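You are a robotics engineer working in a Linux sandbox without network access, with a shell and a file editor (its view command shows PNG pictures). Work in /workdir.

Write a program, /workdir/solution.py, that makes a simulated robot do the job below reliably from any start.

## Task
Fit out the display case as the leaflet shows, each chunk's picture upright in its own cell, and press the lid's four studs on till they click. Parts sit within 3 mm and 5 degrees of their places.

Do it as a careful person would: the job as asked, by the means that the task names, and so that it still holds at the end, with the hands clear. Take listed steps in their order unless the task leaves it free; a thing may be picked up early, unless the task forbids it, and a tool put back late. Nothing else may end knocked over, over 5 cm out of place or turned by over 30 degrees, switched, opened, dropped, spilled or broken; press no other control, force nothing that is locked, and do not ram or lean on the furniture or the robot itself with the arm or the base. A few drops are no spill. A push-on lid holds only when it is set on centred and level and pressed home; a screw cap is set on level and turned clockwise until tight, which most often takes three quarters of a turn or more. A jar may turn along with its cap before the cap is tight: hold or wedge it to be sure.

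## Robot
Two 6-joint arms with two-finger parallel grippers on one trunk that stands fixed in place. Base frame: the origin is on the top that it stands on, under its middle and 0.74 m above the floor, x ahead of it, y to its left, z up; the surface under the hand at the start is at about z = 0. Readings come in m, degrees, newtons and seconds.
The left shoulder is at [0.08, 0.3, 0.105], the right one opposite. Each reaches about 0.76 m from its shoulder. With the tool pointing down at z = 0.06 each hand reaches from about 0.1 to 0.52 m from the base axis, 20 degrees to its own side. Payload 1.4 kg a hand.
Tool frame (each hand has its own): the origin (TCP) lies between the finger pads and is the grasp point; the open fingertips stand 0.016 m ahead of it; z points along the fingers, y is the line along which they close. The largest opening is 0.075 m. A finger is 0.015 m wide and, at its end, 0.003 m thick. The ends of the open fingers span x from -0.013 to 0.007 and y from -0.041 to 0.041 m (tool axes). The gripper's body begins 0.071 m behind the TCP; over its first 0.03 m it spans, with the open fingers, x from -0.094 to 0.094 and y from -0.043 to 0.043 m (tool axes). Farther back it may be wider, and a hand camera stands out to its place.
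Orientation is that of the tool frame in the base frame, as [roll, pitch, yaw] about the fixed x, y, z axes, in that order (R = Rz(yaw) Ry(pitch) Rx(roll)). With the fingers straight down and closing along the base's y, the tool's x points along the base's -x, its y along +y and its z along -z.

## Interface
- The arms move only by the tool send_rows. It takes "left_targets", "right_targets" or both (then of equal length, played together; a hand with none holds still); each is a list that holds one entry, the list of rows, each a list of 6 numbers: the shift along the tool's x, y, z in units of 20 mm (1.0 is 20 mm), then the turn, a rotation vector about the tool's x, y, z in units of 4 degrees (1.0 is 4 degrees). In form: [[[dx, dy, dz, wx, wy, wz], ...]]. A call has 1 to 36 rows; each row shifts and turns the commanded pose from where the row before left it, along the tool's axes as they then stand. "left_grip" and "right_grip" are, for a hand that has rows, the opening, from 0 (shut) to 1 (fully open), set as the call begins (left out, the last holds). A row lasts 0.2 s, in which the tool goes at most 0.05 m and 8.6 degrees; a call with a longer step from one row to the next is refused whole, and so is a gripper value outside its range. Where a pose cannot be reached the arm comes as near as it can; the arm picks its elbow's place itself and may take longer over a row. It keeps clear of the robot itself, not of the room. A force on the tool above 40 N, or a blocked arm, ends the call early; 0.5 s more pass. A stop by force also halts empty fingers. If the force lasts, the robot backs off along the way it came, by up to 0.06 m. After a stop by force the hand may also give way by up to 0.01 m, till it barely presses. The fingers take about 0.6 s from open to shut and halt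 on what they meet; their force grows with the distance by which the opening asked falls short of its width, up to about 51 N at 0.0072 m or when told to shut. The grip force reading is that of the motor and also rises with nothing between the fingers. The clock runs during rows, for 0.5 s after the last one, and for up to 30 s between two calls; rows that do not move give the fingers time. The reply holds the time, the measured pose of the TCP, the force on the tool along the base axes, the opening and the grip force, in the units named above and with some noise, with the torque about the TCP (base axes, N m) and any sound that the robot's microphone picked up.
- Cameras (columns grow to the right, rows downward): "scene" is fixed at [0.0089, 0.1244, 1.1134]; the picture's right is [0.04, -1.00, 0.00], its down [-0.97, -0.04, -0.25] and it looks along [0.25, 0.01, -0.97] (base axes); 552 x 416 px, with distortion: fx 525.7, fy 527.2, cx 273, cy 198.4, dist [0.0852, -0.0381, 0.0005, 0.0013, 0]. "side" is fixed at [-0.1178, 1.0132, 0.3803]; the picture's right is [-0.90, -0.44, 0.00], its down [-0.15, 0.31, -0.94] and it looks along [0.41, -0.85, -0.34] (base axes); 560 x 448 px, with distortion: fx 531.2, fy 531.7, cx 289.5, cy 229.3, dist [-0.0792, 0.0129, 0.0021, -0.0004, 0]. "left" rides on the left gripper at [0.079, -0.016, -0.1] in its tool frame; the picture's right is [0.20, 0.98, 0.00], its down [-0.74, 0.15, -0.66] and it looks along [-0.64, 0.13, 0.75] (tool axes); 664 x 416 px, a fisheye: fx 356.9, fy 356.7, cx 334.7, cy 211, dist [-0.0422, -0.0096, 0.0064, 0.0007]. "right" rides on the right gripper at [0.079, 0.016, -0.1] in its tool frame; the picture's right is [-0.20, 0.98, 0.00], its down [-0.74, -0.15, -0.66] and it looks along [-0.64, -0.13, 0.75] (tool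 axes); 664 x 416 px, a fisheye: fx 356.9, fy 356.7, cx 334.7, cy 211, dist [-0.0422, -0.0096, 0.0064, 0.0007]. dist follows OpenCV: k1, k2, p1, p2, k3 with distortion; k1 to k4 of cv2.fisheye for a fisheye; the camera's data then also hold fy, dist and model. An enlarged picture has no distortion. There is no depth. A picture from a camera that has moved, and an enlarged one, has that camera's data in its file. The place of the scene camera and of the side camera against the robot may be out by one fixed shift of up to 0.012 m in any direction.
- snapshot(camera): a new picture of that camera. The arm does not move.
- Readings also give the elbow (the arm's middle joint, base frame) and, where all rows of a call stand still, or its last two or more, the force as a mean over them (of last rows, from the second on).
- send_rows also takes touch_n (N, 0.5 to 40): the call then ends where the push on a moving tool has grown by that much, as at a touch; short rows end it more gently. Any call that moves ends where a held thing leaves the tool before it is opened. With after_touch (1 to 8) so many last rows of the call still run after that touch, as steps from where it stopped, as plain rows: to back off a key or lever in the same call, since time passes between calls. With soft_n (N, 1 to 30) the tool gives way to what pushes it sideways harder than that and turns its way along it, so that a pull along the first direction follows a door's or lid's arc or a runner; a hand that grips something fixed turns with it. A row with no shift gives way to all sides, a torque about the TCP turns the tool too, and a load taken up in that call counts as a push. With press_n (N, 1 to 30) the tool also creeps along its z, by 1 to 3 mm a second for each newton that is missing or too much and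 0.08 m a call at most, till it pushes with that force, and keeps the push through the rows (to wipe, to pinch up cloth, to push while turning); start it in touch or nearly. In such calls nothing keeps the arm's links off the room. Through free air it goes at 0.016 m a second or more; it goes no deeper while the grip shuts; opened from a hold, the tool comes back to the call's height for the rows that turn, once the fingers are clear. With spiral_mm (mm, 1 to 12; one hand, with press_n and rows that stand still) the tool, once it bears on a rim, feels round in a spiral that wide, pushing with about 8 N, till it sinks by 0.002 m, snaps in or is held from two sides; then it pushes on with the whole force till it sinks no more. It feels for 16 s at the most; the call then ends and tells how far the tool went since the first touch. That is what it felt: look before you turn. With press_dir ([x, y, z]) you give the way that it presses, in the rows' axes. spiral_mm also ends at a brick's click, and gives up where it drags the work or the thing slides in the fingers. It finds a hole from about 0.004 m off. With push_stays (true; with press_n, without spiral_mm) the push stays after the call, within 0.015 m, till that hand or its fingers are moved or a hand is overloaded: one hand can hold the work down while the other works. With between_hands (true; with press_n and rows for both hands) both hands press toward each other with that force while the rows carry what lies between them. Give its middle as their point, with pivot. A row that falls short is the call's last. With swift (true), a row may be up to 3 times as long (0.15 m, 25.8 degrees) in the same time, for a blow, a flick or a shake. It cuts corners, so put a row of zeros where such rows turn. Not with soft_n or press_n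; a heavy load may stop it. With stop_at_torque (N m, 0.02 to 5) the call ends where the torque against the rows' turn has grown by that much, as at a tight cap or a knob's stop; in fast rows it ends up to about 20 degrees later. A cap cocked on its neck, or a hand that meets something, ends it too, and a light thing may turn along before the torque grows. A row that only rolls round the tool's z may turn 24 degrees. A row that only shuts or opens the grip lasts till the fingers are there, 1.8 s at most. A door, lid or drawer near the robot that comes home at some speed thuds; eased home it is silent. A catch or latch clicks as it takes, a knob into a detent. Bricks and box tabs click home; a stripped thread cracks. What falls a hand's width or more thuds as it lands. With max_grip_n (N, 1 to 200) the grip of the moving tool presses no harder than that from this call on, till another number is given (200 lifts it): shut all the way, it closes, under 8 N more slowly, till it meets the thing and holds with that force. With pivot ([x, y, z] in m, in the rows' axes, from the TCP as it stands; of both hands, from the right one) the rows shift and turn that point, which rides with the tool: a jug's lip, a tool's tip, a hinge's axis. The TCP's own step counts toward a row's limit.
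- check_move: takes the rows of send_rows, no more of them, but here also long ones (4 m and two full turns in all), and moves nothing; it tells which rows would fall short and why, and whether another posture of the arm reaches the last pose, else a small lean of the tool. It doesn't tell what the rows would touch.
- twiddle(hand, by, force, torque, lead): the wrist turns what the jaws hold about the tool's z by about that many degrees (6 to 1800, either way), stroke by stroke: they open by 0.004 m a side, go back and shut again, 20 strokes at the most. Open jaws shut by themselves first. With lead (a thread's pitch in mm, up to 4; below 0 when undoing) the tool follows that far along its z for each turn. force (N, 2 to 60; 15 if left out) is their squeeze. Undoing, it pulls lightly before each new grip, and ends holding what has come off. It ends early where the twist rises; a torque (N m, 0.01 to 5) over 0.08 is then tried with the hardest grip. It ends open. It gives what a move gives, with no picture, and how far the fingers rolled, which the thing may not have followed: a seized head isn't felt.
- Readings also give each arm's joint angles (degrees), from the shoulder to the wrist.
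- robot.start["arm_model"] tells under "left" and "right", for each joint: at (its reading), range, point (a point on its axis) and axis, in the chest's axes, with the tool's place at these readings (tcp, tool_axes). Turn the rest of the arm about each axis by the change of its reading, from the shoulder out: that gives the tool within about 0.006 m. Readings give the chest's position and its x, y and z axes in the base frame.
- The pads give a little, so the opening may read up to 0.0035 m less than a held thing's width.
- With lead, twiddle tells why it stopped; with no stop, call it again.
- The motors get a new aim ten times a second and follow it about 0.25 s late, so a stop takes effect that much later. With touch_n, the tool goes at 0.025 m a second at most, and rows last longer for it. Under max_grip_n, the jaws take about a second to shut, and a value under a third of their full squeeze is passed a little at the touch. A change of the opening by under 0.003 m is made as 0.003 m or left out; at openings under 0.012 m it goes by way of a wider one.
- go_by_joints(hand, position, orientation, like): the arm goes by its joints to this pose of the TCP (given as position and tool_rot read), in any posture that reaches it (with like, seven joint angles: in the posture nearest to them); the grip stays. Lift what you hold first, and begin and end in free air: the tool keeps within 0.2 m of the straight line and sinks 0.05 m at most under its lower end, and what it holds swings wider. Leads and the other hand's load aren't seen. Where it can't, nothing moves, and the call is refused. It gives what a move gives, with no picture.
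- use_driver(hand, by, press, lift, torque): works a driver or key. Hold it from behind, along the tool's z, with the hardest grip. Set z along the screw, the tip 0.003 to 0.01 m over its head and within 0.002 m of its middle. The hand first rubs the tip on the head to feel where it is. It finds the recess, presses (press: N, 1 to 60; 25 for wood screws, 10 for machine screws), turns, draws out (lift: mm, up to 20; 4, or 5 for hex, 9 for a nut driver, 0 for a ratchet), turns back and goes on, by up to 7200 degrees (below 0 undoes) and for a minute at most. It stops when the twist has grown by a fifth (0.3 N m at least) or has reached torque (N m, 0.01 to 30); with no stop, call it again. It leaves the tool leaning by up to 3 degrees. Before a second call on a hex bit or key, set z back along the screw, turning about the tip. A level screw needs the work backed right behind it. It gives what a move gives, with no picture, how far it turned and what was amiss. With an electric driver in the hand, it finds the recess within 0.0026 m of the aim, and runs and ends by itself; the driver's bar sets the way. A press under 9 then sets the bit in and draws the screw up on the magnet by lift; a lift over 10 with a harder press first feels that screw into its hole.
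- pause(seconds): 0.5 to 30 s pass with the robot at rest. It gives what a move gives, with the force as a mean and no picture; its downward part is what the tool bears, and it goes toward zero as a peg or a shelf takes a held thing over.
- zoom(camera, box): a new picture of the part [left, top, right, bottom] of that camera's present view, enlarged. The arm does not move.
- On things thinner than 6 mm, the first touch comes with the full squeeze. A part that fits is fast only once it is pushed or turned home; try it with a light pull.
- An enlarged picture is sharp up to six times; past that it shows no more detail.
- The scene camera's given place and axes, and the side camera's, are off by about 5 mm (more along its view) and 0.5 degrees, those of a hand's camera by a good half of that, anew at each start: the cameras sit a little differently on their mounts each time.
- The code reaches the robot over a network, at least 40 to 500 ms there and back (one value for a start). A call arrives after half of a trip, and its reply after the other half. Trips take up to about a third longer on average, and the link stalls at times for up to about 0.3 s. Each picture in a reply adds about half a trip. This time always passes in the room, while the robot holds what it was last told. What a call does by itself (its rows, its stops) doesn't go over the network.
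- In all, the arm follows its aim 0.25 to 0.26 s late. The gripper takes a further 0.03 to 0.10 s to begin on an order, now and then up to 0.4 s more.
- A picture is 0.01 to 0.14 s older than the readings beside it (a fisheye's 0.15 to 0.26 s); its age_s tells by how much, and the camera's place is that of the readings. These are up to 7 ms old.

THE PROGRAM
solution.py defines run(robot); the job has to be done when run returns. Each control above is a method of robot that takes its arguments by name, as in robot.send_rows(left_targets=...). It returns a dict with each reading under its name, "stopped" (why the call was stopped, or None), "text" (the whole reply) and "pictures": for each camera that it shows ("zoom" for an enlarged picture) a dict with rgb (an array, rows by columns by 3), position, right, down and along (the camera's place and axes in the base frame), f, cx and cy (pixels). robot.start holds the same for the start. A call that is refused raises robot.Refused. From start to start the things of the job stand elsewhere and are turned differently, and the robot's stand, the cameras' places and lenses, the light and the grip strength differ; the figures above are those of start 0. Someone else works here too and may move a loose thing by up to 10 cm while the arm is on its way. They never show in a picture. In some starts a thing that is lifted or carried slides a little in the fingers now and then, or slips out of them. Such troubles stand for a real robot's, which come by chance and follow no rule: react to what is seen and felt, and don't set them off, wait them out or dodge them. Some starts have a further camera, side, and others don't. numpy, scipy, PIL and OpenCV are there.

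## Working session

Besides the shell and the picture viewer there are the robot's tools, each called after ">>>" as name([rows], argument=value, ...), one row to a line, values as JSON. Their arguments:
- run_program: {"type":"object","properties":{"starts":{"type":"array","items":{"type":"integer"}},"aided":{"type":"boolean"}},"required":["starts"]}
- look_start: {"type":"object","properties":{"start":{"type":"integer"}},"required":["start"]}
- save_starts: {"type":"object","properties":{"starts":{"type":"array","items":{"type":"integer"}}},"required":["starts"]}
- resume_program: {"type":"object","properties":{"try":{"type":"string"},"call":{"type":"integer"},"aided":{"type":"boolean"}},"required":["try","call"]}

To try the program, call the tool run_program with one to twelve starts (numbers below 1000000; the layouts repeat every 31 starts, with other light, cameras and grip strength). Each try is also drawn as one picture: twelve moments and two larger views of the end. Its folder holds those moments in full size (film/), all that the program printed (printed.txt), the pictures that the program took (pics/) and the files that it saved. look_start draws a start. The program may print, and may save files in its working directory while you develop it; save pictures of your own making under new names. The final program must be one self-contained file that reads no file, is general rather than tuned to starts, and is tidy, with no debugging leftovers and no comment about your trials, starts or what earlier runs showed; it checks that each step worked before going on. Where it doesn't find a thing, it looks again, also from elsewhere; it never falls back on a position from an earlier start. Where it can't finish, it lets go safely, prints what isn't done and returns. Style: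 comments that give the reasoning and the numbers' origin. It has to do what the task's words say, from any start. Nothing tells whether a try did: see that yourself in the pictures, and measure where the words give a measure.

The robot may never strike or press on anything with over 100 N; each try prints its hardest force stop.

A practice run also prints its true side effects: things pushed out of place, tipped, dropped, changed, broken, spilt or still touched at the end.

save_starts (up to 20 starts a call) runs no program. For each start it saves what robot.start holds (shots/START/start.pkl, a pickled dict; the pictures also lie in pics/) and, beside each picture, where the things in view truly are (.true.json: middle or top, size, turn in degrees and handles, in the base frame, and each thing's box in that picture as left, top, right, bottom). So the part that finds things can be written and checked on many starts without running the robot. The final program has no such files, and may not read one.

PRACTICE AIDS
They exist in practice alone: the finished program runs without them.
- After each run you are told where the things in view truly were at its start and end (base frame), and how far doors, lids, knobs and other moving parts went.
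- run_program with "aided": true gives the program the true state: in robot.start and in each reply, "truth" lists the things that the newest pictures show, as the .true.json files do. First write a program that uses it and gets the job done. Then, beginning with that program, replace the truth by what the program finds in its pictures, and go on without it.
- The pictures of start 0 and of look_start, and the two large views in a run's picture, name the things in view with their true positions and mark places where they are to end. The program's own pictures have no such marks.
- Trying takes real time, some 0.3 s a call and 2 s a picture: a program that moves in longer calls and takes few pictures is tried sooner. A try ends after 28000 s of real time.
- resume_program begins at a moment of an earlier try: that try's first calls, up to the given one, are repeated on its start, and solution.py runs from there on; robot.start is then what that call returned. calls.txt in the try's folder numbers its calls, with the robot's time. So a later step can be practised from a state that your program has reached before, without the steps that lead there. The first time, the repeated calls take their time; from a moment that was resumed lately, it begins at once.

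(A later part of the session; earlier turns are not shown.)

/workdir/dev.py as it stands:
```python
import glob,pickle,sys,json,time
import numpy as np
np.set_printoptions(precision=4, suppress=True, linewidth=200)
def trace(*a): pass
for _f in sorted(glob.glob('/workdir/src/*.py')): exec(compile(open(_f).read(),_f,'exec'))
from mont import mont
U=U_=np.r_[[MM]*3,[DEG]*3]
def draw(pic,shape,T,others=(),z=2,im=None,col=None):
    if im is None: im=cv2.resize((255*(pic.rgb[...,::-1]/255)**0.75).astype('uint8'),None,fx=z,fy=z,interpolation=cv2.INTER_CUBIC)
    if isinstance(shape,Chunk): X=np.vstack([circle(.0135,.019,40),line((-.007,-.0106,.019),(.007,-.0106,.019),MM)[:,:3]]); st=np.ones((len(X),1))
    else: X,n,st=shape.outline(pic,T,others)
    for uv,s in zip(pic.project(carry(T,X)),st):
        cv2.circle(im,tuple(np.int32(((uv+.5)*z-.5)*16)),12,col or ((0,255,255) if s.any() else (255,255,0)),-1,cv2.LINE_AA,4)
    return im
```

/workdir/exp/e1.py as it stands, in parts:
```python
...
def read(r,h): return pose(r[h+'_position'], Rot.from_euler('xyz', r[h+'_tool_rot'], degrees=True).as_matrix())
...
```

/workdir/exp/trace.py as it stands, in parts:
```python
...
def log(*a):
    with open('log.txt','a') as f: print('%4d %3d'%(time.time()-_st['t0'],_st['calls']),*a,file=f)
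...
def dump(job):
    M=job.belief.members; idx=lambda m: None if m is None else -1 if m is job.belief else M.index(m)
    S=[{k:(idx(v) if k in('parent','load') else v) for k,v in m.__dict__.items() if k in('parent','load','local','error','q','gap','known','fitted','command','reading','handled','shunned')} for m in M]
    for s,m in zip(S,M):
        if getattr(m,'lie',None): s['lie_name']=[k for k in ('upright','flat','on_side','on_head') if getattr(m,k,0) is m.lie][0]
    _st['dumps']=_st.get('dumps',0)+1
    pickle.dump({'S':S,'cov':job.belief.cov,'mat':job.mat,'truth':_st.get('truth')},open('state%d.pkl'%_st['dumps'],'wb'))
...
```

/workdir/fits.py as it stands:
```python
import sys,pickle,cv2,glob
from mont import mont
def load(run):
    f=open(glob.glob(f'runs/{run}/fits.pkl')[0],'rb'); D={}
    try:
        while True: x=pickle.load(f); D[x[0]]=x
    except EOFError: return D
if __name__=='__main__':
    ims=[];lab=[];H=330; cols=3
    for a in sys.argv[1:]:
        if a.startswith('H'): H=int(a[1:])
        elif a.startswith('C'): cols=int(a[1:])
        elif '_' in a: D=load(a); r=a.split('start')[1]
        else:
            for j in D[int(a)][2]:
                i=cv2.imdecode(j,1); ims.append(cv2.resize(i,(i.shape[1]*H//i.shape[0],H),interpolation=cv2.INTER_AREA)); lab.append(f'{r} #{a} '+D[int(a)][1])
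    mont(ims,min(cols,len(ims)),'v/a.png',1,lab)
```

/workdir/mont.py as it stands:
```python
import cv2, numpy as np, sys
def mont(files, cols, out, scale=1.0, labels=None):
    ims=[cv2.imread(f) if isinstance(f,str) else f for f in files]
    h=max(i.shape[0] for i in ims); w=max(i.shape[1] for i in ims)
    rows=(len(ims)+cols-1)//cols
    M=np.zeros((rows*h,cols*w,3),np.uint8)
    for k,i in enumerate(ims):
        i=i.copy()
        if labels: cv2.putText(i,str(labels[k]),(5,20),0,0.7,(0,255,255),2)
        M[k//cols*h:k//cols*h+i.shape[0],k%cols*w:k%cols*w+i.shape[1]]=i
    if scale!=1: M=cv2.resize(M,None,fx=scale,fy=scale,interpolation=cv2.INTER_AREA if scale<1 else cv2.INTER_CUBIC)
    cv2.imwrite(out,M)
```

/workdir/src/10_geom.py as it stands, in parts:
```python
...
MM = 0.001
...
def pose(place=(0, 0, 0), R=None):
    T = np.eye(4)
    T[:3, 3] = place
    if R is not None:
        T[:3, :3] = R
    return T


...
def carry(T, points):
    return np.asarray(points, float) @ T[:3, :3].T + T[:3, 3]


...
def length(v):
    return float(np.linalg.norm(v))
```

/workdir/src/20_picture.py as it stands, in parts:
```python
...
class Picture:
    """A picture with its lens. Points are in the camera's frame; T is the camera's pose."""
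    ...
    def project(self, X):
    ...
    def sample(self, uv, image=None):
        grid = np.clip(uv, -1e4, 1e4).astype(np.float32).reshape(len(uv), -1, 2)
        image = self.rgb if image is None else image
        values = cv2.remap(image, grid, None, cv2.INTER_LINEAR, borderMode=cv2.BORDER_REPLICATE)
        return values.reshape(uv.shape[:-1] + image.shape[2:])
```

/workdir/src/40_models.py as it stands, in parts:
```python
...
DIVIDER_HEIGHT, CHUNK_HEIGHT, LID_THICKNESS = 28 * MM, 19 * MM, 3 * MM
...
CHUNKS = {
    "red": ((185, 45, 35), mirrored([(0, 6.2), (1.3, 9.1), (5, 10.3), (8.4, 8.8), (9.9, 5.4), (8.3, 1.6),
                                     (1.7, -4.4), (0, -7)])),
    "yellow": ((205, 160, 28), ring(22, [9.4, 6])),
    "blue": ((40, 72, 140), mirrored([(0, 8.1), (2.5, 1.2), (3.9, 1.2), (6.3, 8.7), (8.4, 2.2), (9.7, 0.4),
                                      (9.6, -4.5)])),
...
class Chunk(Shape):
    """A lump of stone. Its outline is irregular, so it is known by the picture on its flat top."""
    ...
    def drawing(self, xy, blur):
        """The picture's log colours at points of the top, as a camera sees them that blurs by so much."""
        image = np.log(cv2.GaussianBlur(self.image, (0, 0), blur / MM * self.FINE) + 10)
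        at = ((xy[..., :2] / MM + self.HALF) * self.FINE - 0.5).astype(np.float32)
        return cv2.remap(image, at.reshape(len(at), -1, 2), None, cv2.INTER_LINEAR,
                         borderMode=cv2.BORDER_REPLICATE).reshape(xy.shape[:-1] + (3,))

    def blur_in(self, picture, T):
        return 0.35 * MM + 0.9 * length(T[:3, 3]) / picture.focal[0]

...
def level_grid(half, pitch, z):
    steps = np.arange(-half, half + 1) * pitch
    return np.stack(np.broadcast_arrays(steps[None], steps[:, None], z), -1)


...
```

View /workdir/v/a.png

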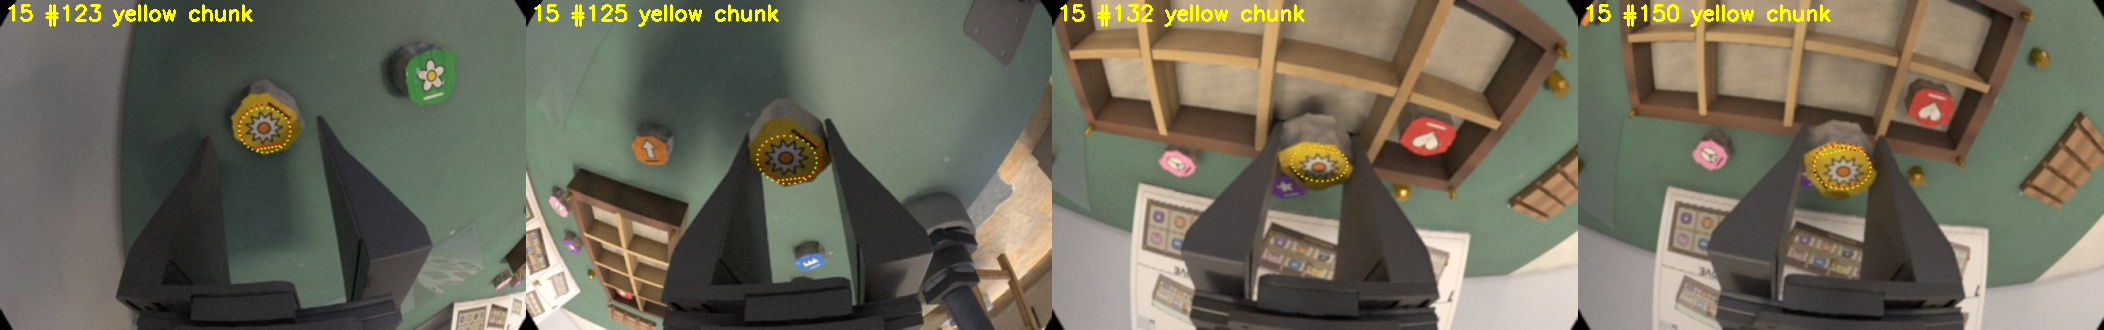

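```bash
cd /workdir && sed -n 1,40p src/20_picture.py; grep -n "def chunks_in" -A32 src/45_find.py; ls runs/028_start15/pics | sed -n '6,14p' | tr '\n' ' '; cat runs/028_start15/pics/000_left.json | tr -d ' \n' | cut -c1-500
```

```text
# ---------------------------------------------------------------- pictures

def tint(rgb):
    """Log red/green, log blue/green and log brightness: the light shifts these, but
    leaves the step between two neighbouring materials nearly the same."""
    v = np.log(np.maximum(rgb, 0) + 6.0)
    return np.stack([v[..., 0] - v[..., 1], v[..., 2] - v[..., 1], np.log(rgb.mean(-1) + 6.0)], -1)


class Picture:
    """A picture with its lens. Points are in the camera's frame; T is the camera's pose."""

    def __init__(self, data, camera=None):
        self.camera, self.shows_arms = camera, True
        self.rgb = cv2.GaussianBlur(data["rgb"].astype(np.float32), (0, 0), 0.7)
        self.height, self.width = self.rgb.shape[:2]
        self.focal = np.array([data["f"], data.get("fy", data["f"])])
        self.centre = np.array([data["cx"], data["cy"]]) - 0.5      # given from the first pixel's corner
        self.model, self.dist = data.get("model"), data.get("dist")
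        u, _, v = np.linalg.svd(np.c_[data["right"], data["down"], data["along"]])
        self.T = pose(data["position"], u @ v)

    def _bend(self, t):
        k, t2 = self.dist, t * t
        return 1 + t2 * (k[0] + t2 * (k[1] + t2 * (k[2] + t2 * k[3])))

    def _distort(self, ab):
        k, a, b = self.dist, ab[..., 0], ab[..., 1]
        r2 = np.minimum(a * a + b * b, 2.2)         # the polynomial folds back far outside the picture
        s = 1 + r2 * (k[0] + r2 * (k[1] + r2 * k[4]))
        return np.stack([a * s + 2 * k[2] * a * b + k[3] * (r2 + 2 * a * a),
                         b * s + k[2] * (r2 + 2 * b * b) + 2 * k[3] * a * b], -1)

    def project(self, X):
        X = np.asarray(X, float)
        if self.model == "fisheye":
            r = np.hypot(X[..., 0], X[..., 1]) + 1e-12
            t = np.arctan2(r, X[..., 2])
            ab = X[..., :2] * (t * self._bend(t) / r)[..., None]
        else:
130:def chunks_in(picture, *area):
131-    """For each lump of the right size, the best first: how well which chunk's picture matches, where and at what turn."""
132-    chunks, found = [Chunk(colour) for colour in CHUNKS], []
133-    for lump in sweep(picture, chunk_stencil, CHUNK_HEIGHT / 2, 0.027, 3 * MM, area=np.reshape(area, (2, 2)))[:40]:
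134-        matches = [chunk.search(picture, inverse(picture.T) @ lump, 0.013, np.arange(0, 360, 12) * DEG) for chunk in chunks]
135-        k = np.argmax([score for _, score in matches])
136-        T, score = matches[k]
137-        if score > 0.65:
138-            found.append((score, chunks[k].colour, picture.project(carry(T, CHUNK_HEIGHT * UP)), yaw_of(picture.T @ T)))
139-    return sorted(found, key=lambda one: -one[0])
140-
141-
142-def lid_yaw(picture, knob):
143-    """The turn about the knob at which the sheet's outline shows the most haze, and how much that is."""
144-    points, tints, shows = from_above(picture, LID_THICKNESS, 1.5 * MM, knob[:2] + np.array([[-0.19], [0.19]]))
145-    plain = shows & (likeness(tints, TINTS[MAT] + Lid.HAZE, (0.14, 0.3, 0.7)) > 0.4)
146-    haze = np.where(plain, tints @ [0.7, 1.0, 0.3], np.nan)
147-    yaws = np.arange(180) * DEG
148-    outward = np.cross(LID.edges[:, 3:], UP)
149-
150-    def along_outline(beyond):
151-        at = (LID.edges[:, :3] + beyond * outward) @ about(2, -yaws) + knob - points[0, 0]
152-        return haze[tuple(np.moveaxis(np.rint(at[..., :2] / (1.5 * MM)).astype(int), -1, 0))]
153-
154-    steps = np.mean([along_outline(-d * MM) - along_outline(d * MM) for d in (4, 6, 8)], 0)
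155-    score = np.nansum(np.clip(steps, -0.06, 0.06), 1) / (np.isfinite(steps).sum(1) + 60) / 0.06
156-    return yaws[score.argmax()], score.max()
157-
158-
159-def mat_bounds(picture):
160-    """How far the mat is seen to reach: [[least x, least y], [most x, most y]]."""
161-    points, tints, shows = from_above(picture, 0, 4 * MM)
162-    mat = shows & (likeness(tints, TINTS[MAT], (0.06, 0.06, 0.3)) > 0.4)
000_scene.png 000_side.json 000_side.png 001_scene.json 001_scene.png 002_zoom.json 002_zoom.png 003_zoom.json 003_zoom.png {"position":[0.3207,0.2809,0.2341],"right":[-0.2092,0.9779,-0.0019],"down":[0.7386,0.1593,0.6551],"along":[0.6408,0.1357,-0.7556],"f":356.9,"cx":334.7,"cy":211.0,"fy":356.7,"dist":[-0.0422,-0.0096,0.0064,0.0007],"model":"fisheye","age_s":0.231}
```

```bash
cd /workdir && cat > c1.py <<'EOF'
from dev import *
import fits as F,os
def pic_of(run,n):
    f=glob.glob(f'runs/{run}/pics/{n+1:03d}_*.json')[0]; d=json.load(open(f)); d['rgb']=cv2.imread(f[:-4]+'png')[...,::-1]; return Picture(d)
def samples(colour,per=4,held=False):
    out=[]
    for run in sorted(os.listdir('runs')):
        if run[:3] not in('027','028') or (run=='028_start15' and colour=='yellow'): continue
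        if run not in CACHE: CACHE[run]=[(x[0],x[1],x[3],x[5],x[7],x[8]) for x in F.load(run).values() if 'chunk' in x[1]]
        S={x[2][0]:x for x in CACHE[run] if x[1].startswith(colour) and x[2][0]>=0 and x[5]>.6 and length(x[3][:3,3])<.26}
        for x in list(S.values())[:per]: out.append((run,x[2][0],x[3],x[4]))
    return out
CACHE=pickle.load(open('/tmp/cc.pkl','rb')) if os.path.exists('/tmp/cc.pkl') else {}
if __name__=='__main__':
  rows=[[],[]]; AV={}
  for colour in CHUNKS:
    G=level_grid(75,.2*MM,CHUNK_HEIGHT); A=[]
    for run,n,T,_ in samples(colour):
        if length(T[:3,3])>.175: continue
        p=pic_of(run,n); A.append(np.log(p.sample(p.project(carry(T,G)))+10))
    a=np.exp(np.mean(A,0))-10; AV[colour]=a; c=Chunk(colour); m=np.exp(c.drawing(G,c.blur_in(p,pose((0,0,.15)))))-10
    for r,i in zip(rows,(a*1.2,m)): r.append(cv2.resize(np.clip(i[::-1,:,::-1],0,255).astype('uint8'),(250,250)))
  pickle.dump(CACHE,open('/tmp/cc.pkl','wb')); pickle.dump(AV,open('/tmp/av.pkl','wb'))
  cv2.imwrite('v/a.png',np.vstack([np.hstack(r) for r in rows]))
EOF
export OMP_NUM_THREADS=1; python c1.py
```

```text
Traceback (most recent call last):
  File "/workdir/c1.py", line 20, in <module>
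    p=pic_of(run,n); A.append(np.log(p.sample(p.project(carry(T,G)))+10))
  File "/workdir/c1.py", line 4, in pic_of
    f=glob.glob(f'runs/{run}/pics/{n+1:03d}_*.json')[0]; d=json.load(open(f)); d['rgb']=cv2.imread(f[:-4]+'png')[...,::-1]; return Picture(d)
      ~~~~~~~~~~~~~~~~~~~~~~~~~~~~~~~~~~~~~~~~~~~~~~^^^
IndexError: list index out of range
```

View /workdir/v/a.png

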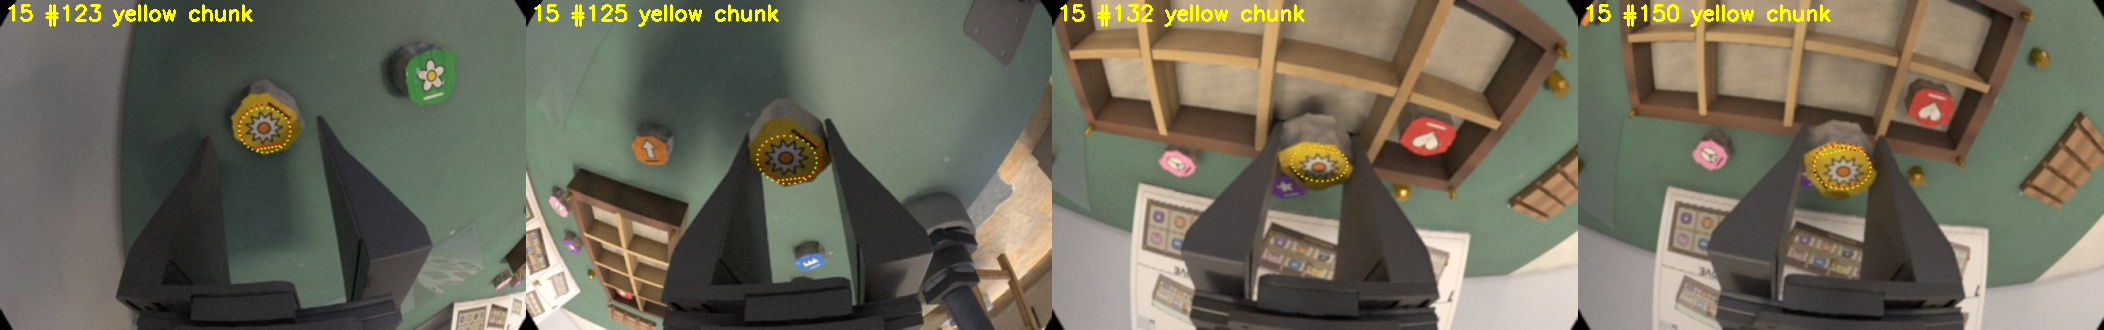

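```bash
cd /workdir && python - <<'EOF'
s=open('c1.py').read()
s=s.replace("f=glob.glob(f'runs/{run}/pics/{n+1:03d}_*.json')[0];","f=sorted([x for x in glob.glob(f'runs/{run}/pics/*.json') if '/000_' not in x and 'true' not in x],key=lambda x:int(x.split('/')[-1].split('_')[0]))[n];")
open('c1.py','w').write(s)
EOF
export OMP_NUM_THREADS=1; python c1.py; du -sh runs; df -h . | tail -1
```

```text
7.3G	runs
/dev/vda        252G  9.3G   72G  12% /
```

View /workdir/v/a.png

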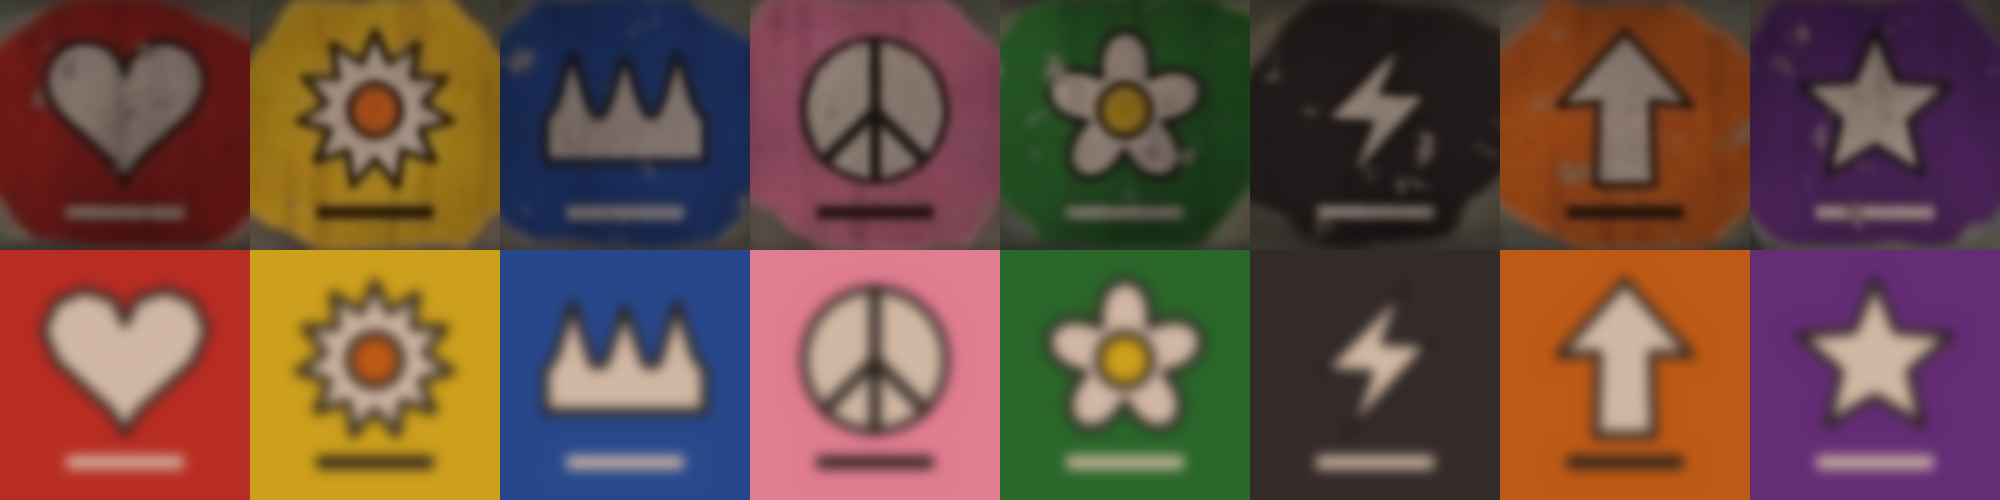

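```bash
cd /workdir && cat build.sh && wc -l src/* && cat exp/trace.py exp/e5.py && ls runs | tail -15
```

```text
#!/bin/bash
# build.sh final | exp-name
cd /workdir
if [ "$1" = final ]; then cat src/*.py | grep -v '^ *trace(' > ${2:-solution.py}; python -m py_compile ${2:-solution.py}
else cat src/*.py exp/trace.py exp/$1.py > solution.py; python -m py_compile solution.py; fi
     9 src/00_head.py
   105 src/10_geom.py
    80 src/20_picture.py
   216 src/30_shapes.py
   251 src/40_models.py
   167 src/45_find.py
    55 src/50_kin.py
    70 src/55_hand.py
    89 src/60_belief.py
   199 src/65_arm.py
   406 src/70_room.py
   197 src/80_parts.py
   693 src/90_job.py
  2537 total
import pickle, time, os
LIMIT=2700
np.set_printoptions(precision=2, suppress=True, linewidth=250)
U_=np.r_[[MM]*3,[DEG]*3]
_st={'n':0,'t0':time.time(),'calls':0,'pics':[]}
def log(*a):
    with open('log.txt','a') as f: print('%4d %3d'%(time.time()-_st['t0'],_st['calls']),*a,file=f)
def trace(kind,*a):
    if time.time()-_st['t0']>LIMIT: raise TimeoutError('too long')
    if kind=='send':
        side,n,opt,r=a; _st['calls']+=1; _st['truth']=r.get('truth',_st.get('truth'))
        extra=[l for l in r['text'].split('\n') if not l.startswith(('left_','right_','clock','chest','left joints','right joints'))]
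        log('  send',side[0],n,{k:(round(v,2) if isinstance(v,float) else v) for k,v in opt.items() if k!='press_dir'},np.array(r[side+'_position'])/MM,'F',r.get(side+'_mean force',r[side+'_contact_force']),'gap',r[side+'_finger_gap'],r['stopped'] or '',*extra)
    elif kind=='overview':
        job,m=a; d=dict(m.__dict__); d['rgb']=np.clip(m.rgb,0,255).astype('uint8')
        pickle.dump({'start':job.robot.start,'q':[x.q for x in job.arms],'mos':d,'mat':job.mat},open('over.pkl','wb'))
    elif kind=='setback':
        dump(a[1])
        import traceback; log('SETBACK#%d'%_st['dumps'],a[0],'@',' '.join(f.name for f in traceback.extract_tb(__import__('sys').exc_info()[2])[1:]))
    elif kind=='left':
        job,part,seat=a; t=''
        c=tr('disp'); key=part.name[:5] if part not in job.studs+[job.lid] else 'press' if part in job.studs else 'clear'
        key='red' if key.startswith('red') else key
        if c and tr(key):
            C=standing(*c[0][0][:2],c[0][1]*DEG)@inverse(job.case.T)@part.site.T@seat; b=min(tr(key),key=lambda x:length(x[0]-C[:3,3]))
            t='TRUE %s yaw %.0f tilt %s'%((carry(inverse(C),b[0])/MM).round(1),(b[1]-yaw_of(C)/DEG+90)%180-90,b[2])
        log('LEFT',part.name,(as_six(inverse(seat)@inverse(part.site.T)@part.T)/U_).round(1),'max %.1f'%(np.abs(job.off_seat(part,seat)).max()/MM),t)
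    elif kind=='found':
        job,t=a
        if t.handled: log('FOUND',t.name,[k for k in ('upright','flat','on_side','on_head') if getattr(t,k,0) is t.lie],carry(t.T,t.shape.middle)/MM,'z',t.T[:3,2],'x',t.T[:3,0],'TRUE',sorted(tr(t.name[:3] if t not in job.studs else 'press'),key=lambda x:length(x[0]-t.T[:3,3]))[:1])
    elif kind=='measured':
        job,thing,cam,fit,doubt=a; arm=cam.parent
        if arm in job.arms:
            with open('meas.pkl','ab') as f: pickle.dump(dict(n=_st['n'],name=thing.name,side=arm.side,q=arm.q,load=arm.load and arm.load.name,held=job.hand_of(thing) is arm,parent=getattr(thing.parent,'name',None),G=fit.T,info=fit.information,pull=fit.pull,guess=inverse(cam.T)@thing.T,doubt=doubt,T=thing.T,cam=cam.local,err=arm.error.copy(),truth=_st.get('truth'),share=fit.share,F=arm.reply[arm.side+'_contact_force']),f)
    elif kind=='picture':
        _st['calls']+=1; a[0].n=len(_st['pics']); _st['pics'].append(0)
    elif kind=='fit':
        thing,pics,guess,cov,fit,others=a; _st['n']+=1
        log('  fit#%d'%_st['n'],thing.name,pics[0].camera,len(pics),'share %.2f n %d'%(fit.share,fit.count),'d',as_six(inverse(guess)@fit.T)/U_,'sd',np.sqrt(np.diag(fit.cov))/U_)
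        ims=[]
        for pic in pics:
            im=np.ascontiguousarray((255*(np.clip(pic.rgb[...,::-1],0,255)/255)**0.75).astype('uint8'))
            for T,col in ((guess,(0,0,255)),(fit.T,(0,255,255))):
                if isinstance(thing.shape,Chunk): X=np.vstack([circle(.0135,.019,30),line((-.007,-.0106,.019),(.007,-.0106,.019),2*MM)[:,:3]])
                else: X=thing.shape.outline(pic,T,others)[0] if T is fit.T else thing.shape.corners
                for uv in pic.project(carry(T,X)): cv2.circle(im,tuple(np.int32(np.clip(uv,-1e4,1e4)*16)),9,col,-1,cv2.LINE_AA,4)
            if pic.width>700:
                c=np.clip(pic.project(fit.T[:3,3]).astype(int)-[300,220],0,[pic.width-600,pic.height-440]); im=im[c[1]:c[1]+440,c[0]:c[0]+600]
            ims.append(cv2.imencode('.jpg',im,[1,88])[1])
        with open('fits.pkl','ab') as f: pickle.dump((_st['n'],thing.name,ims,[getattr(p,'n',0) if p.width<700 else -1 for p in pics],guess,fit.T,cov,[({k:getattr(getattr(s,'knob',s),k) for k in ('faces','materials','middle','radius')} if s is not LID else None,T) for s,T in others if length(carry(T,s.middle)-fit.T[:3,3])<s.radius+thing.shape.radius+.15],fit.share),f)
    else: log(kind,*a)
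def dump(job):
    M=job.belief.members; idx=lambda m: None if m is None else -1 if m is job.belief else M.index(m)
    S=[{k:(idx(v) if k in('parent','load') else v) for k,v in m.__dict__.items() if k in('parent','load','local','error','q','gap','known','fitted','command','reading','handled','shunned')} for m in M]
    for s,m in zip(S,M):
        if getattr(m,'lie',None): s['lie_name']=[k for k in ('upright','flat','on_side','on_head') if getattr(m,k,0) is m.lie][0]
    _st['dumps']=_st.get('dumps',0)+1
    pickle.dump({'S':S,'cov':job.belief.cov,'mat':job.mat,'truth':_st.get('truth')},open('state%d.pkl'%_st['dumps'],'wb'))
def tr(name): return [(t['centre'],t['yaw'],t['tilt']) for t in _st['truth'] or [] if t['name'].startswith(name)]
import traceback
_run=run
def run(robot):
    try: _run(robot); log('DONE')
    except Exception: log(traceback.format_exc())
027_start30
028_start0
028_start10
028_start12
028_start13
028_start14
028_start15
028_start2
028_start22
028_start25
028_start6
028_start7
028_start9
029_start1
029_start3
```

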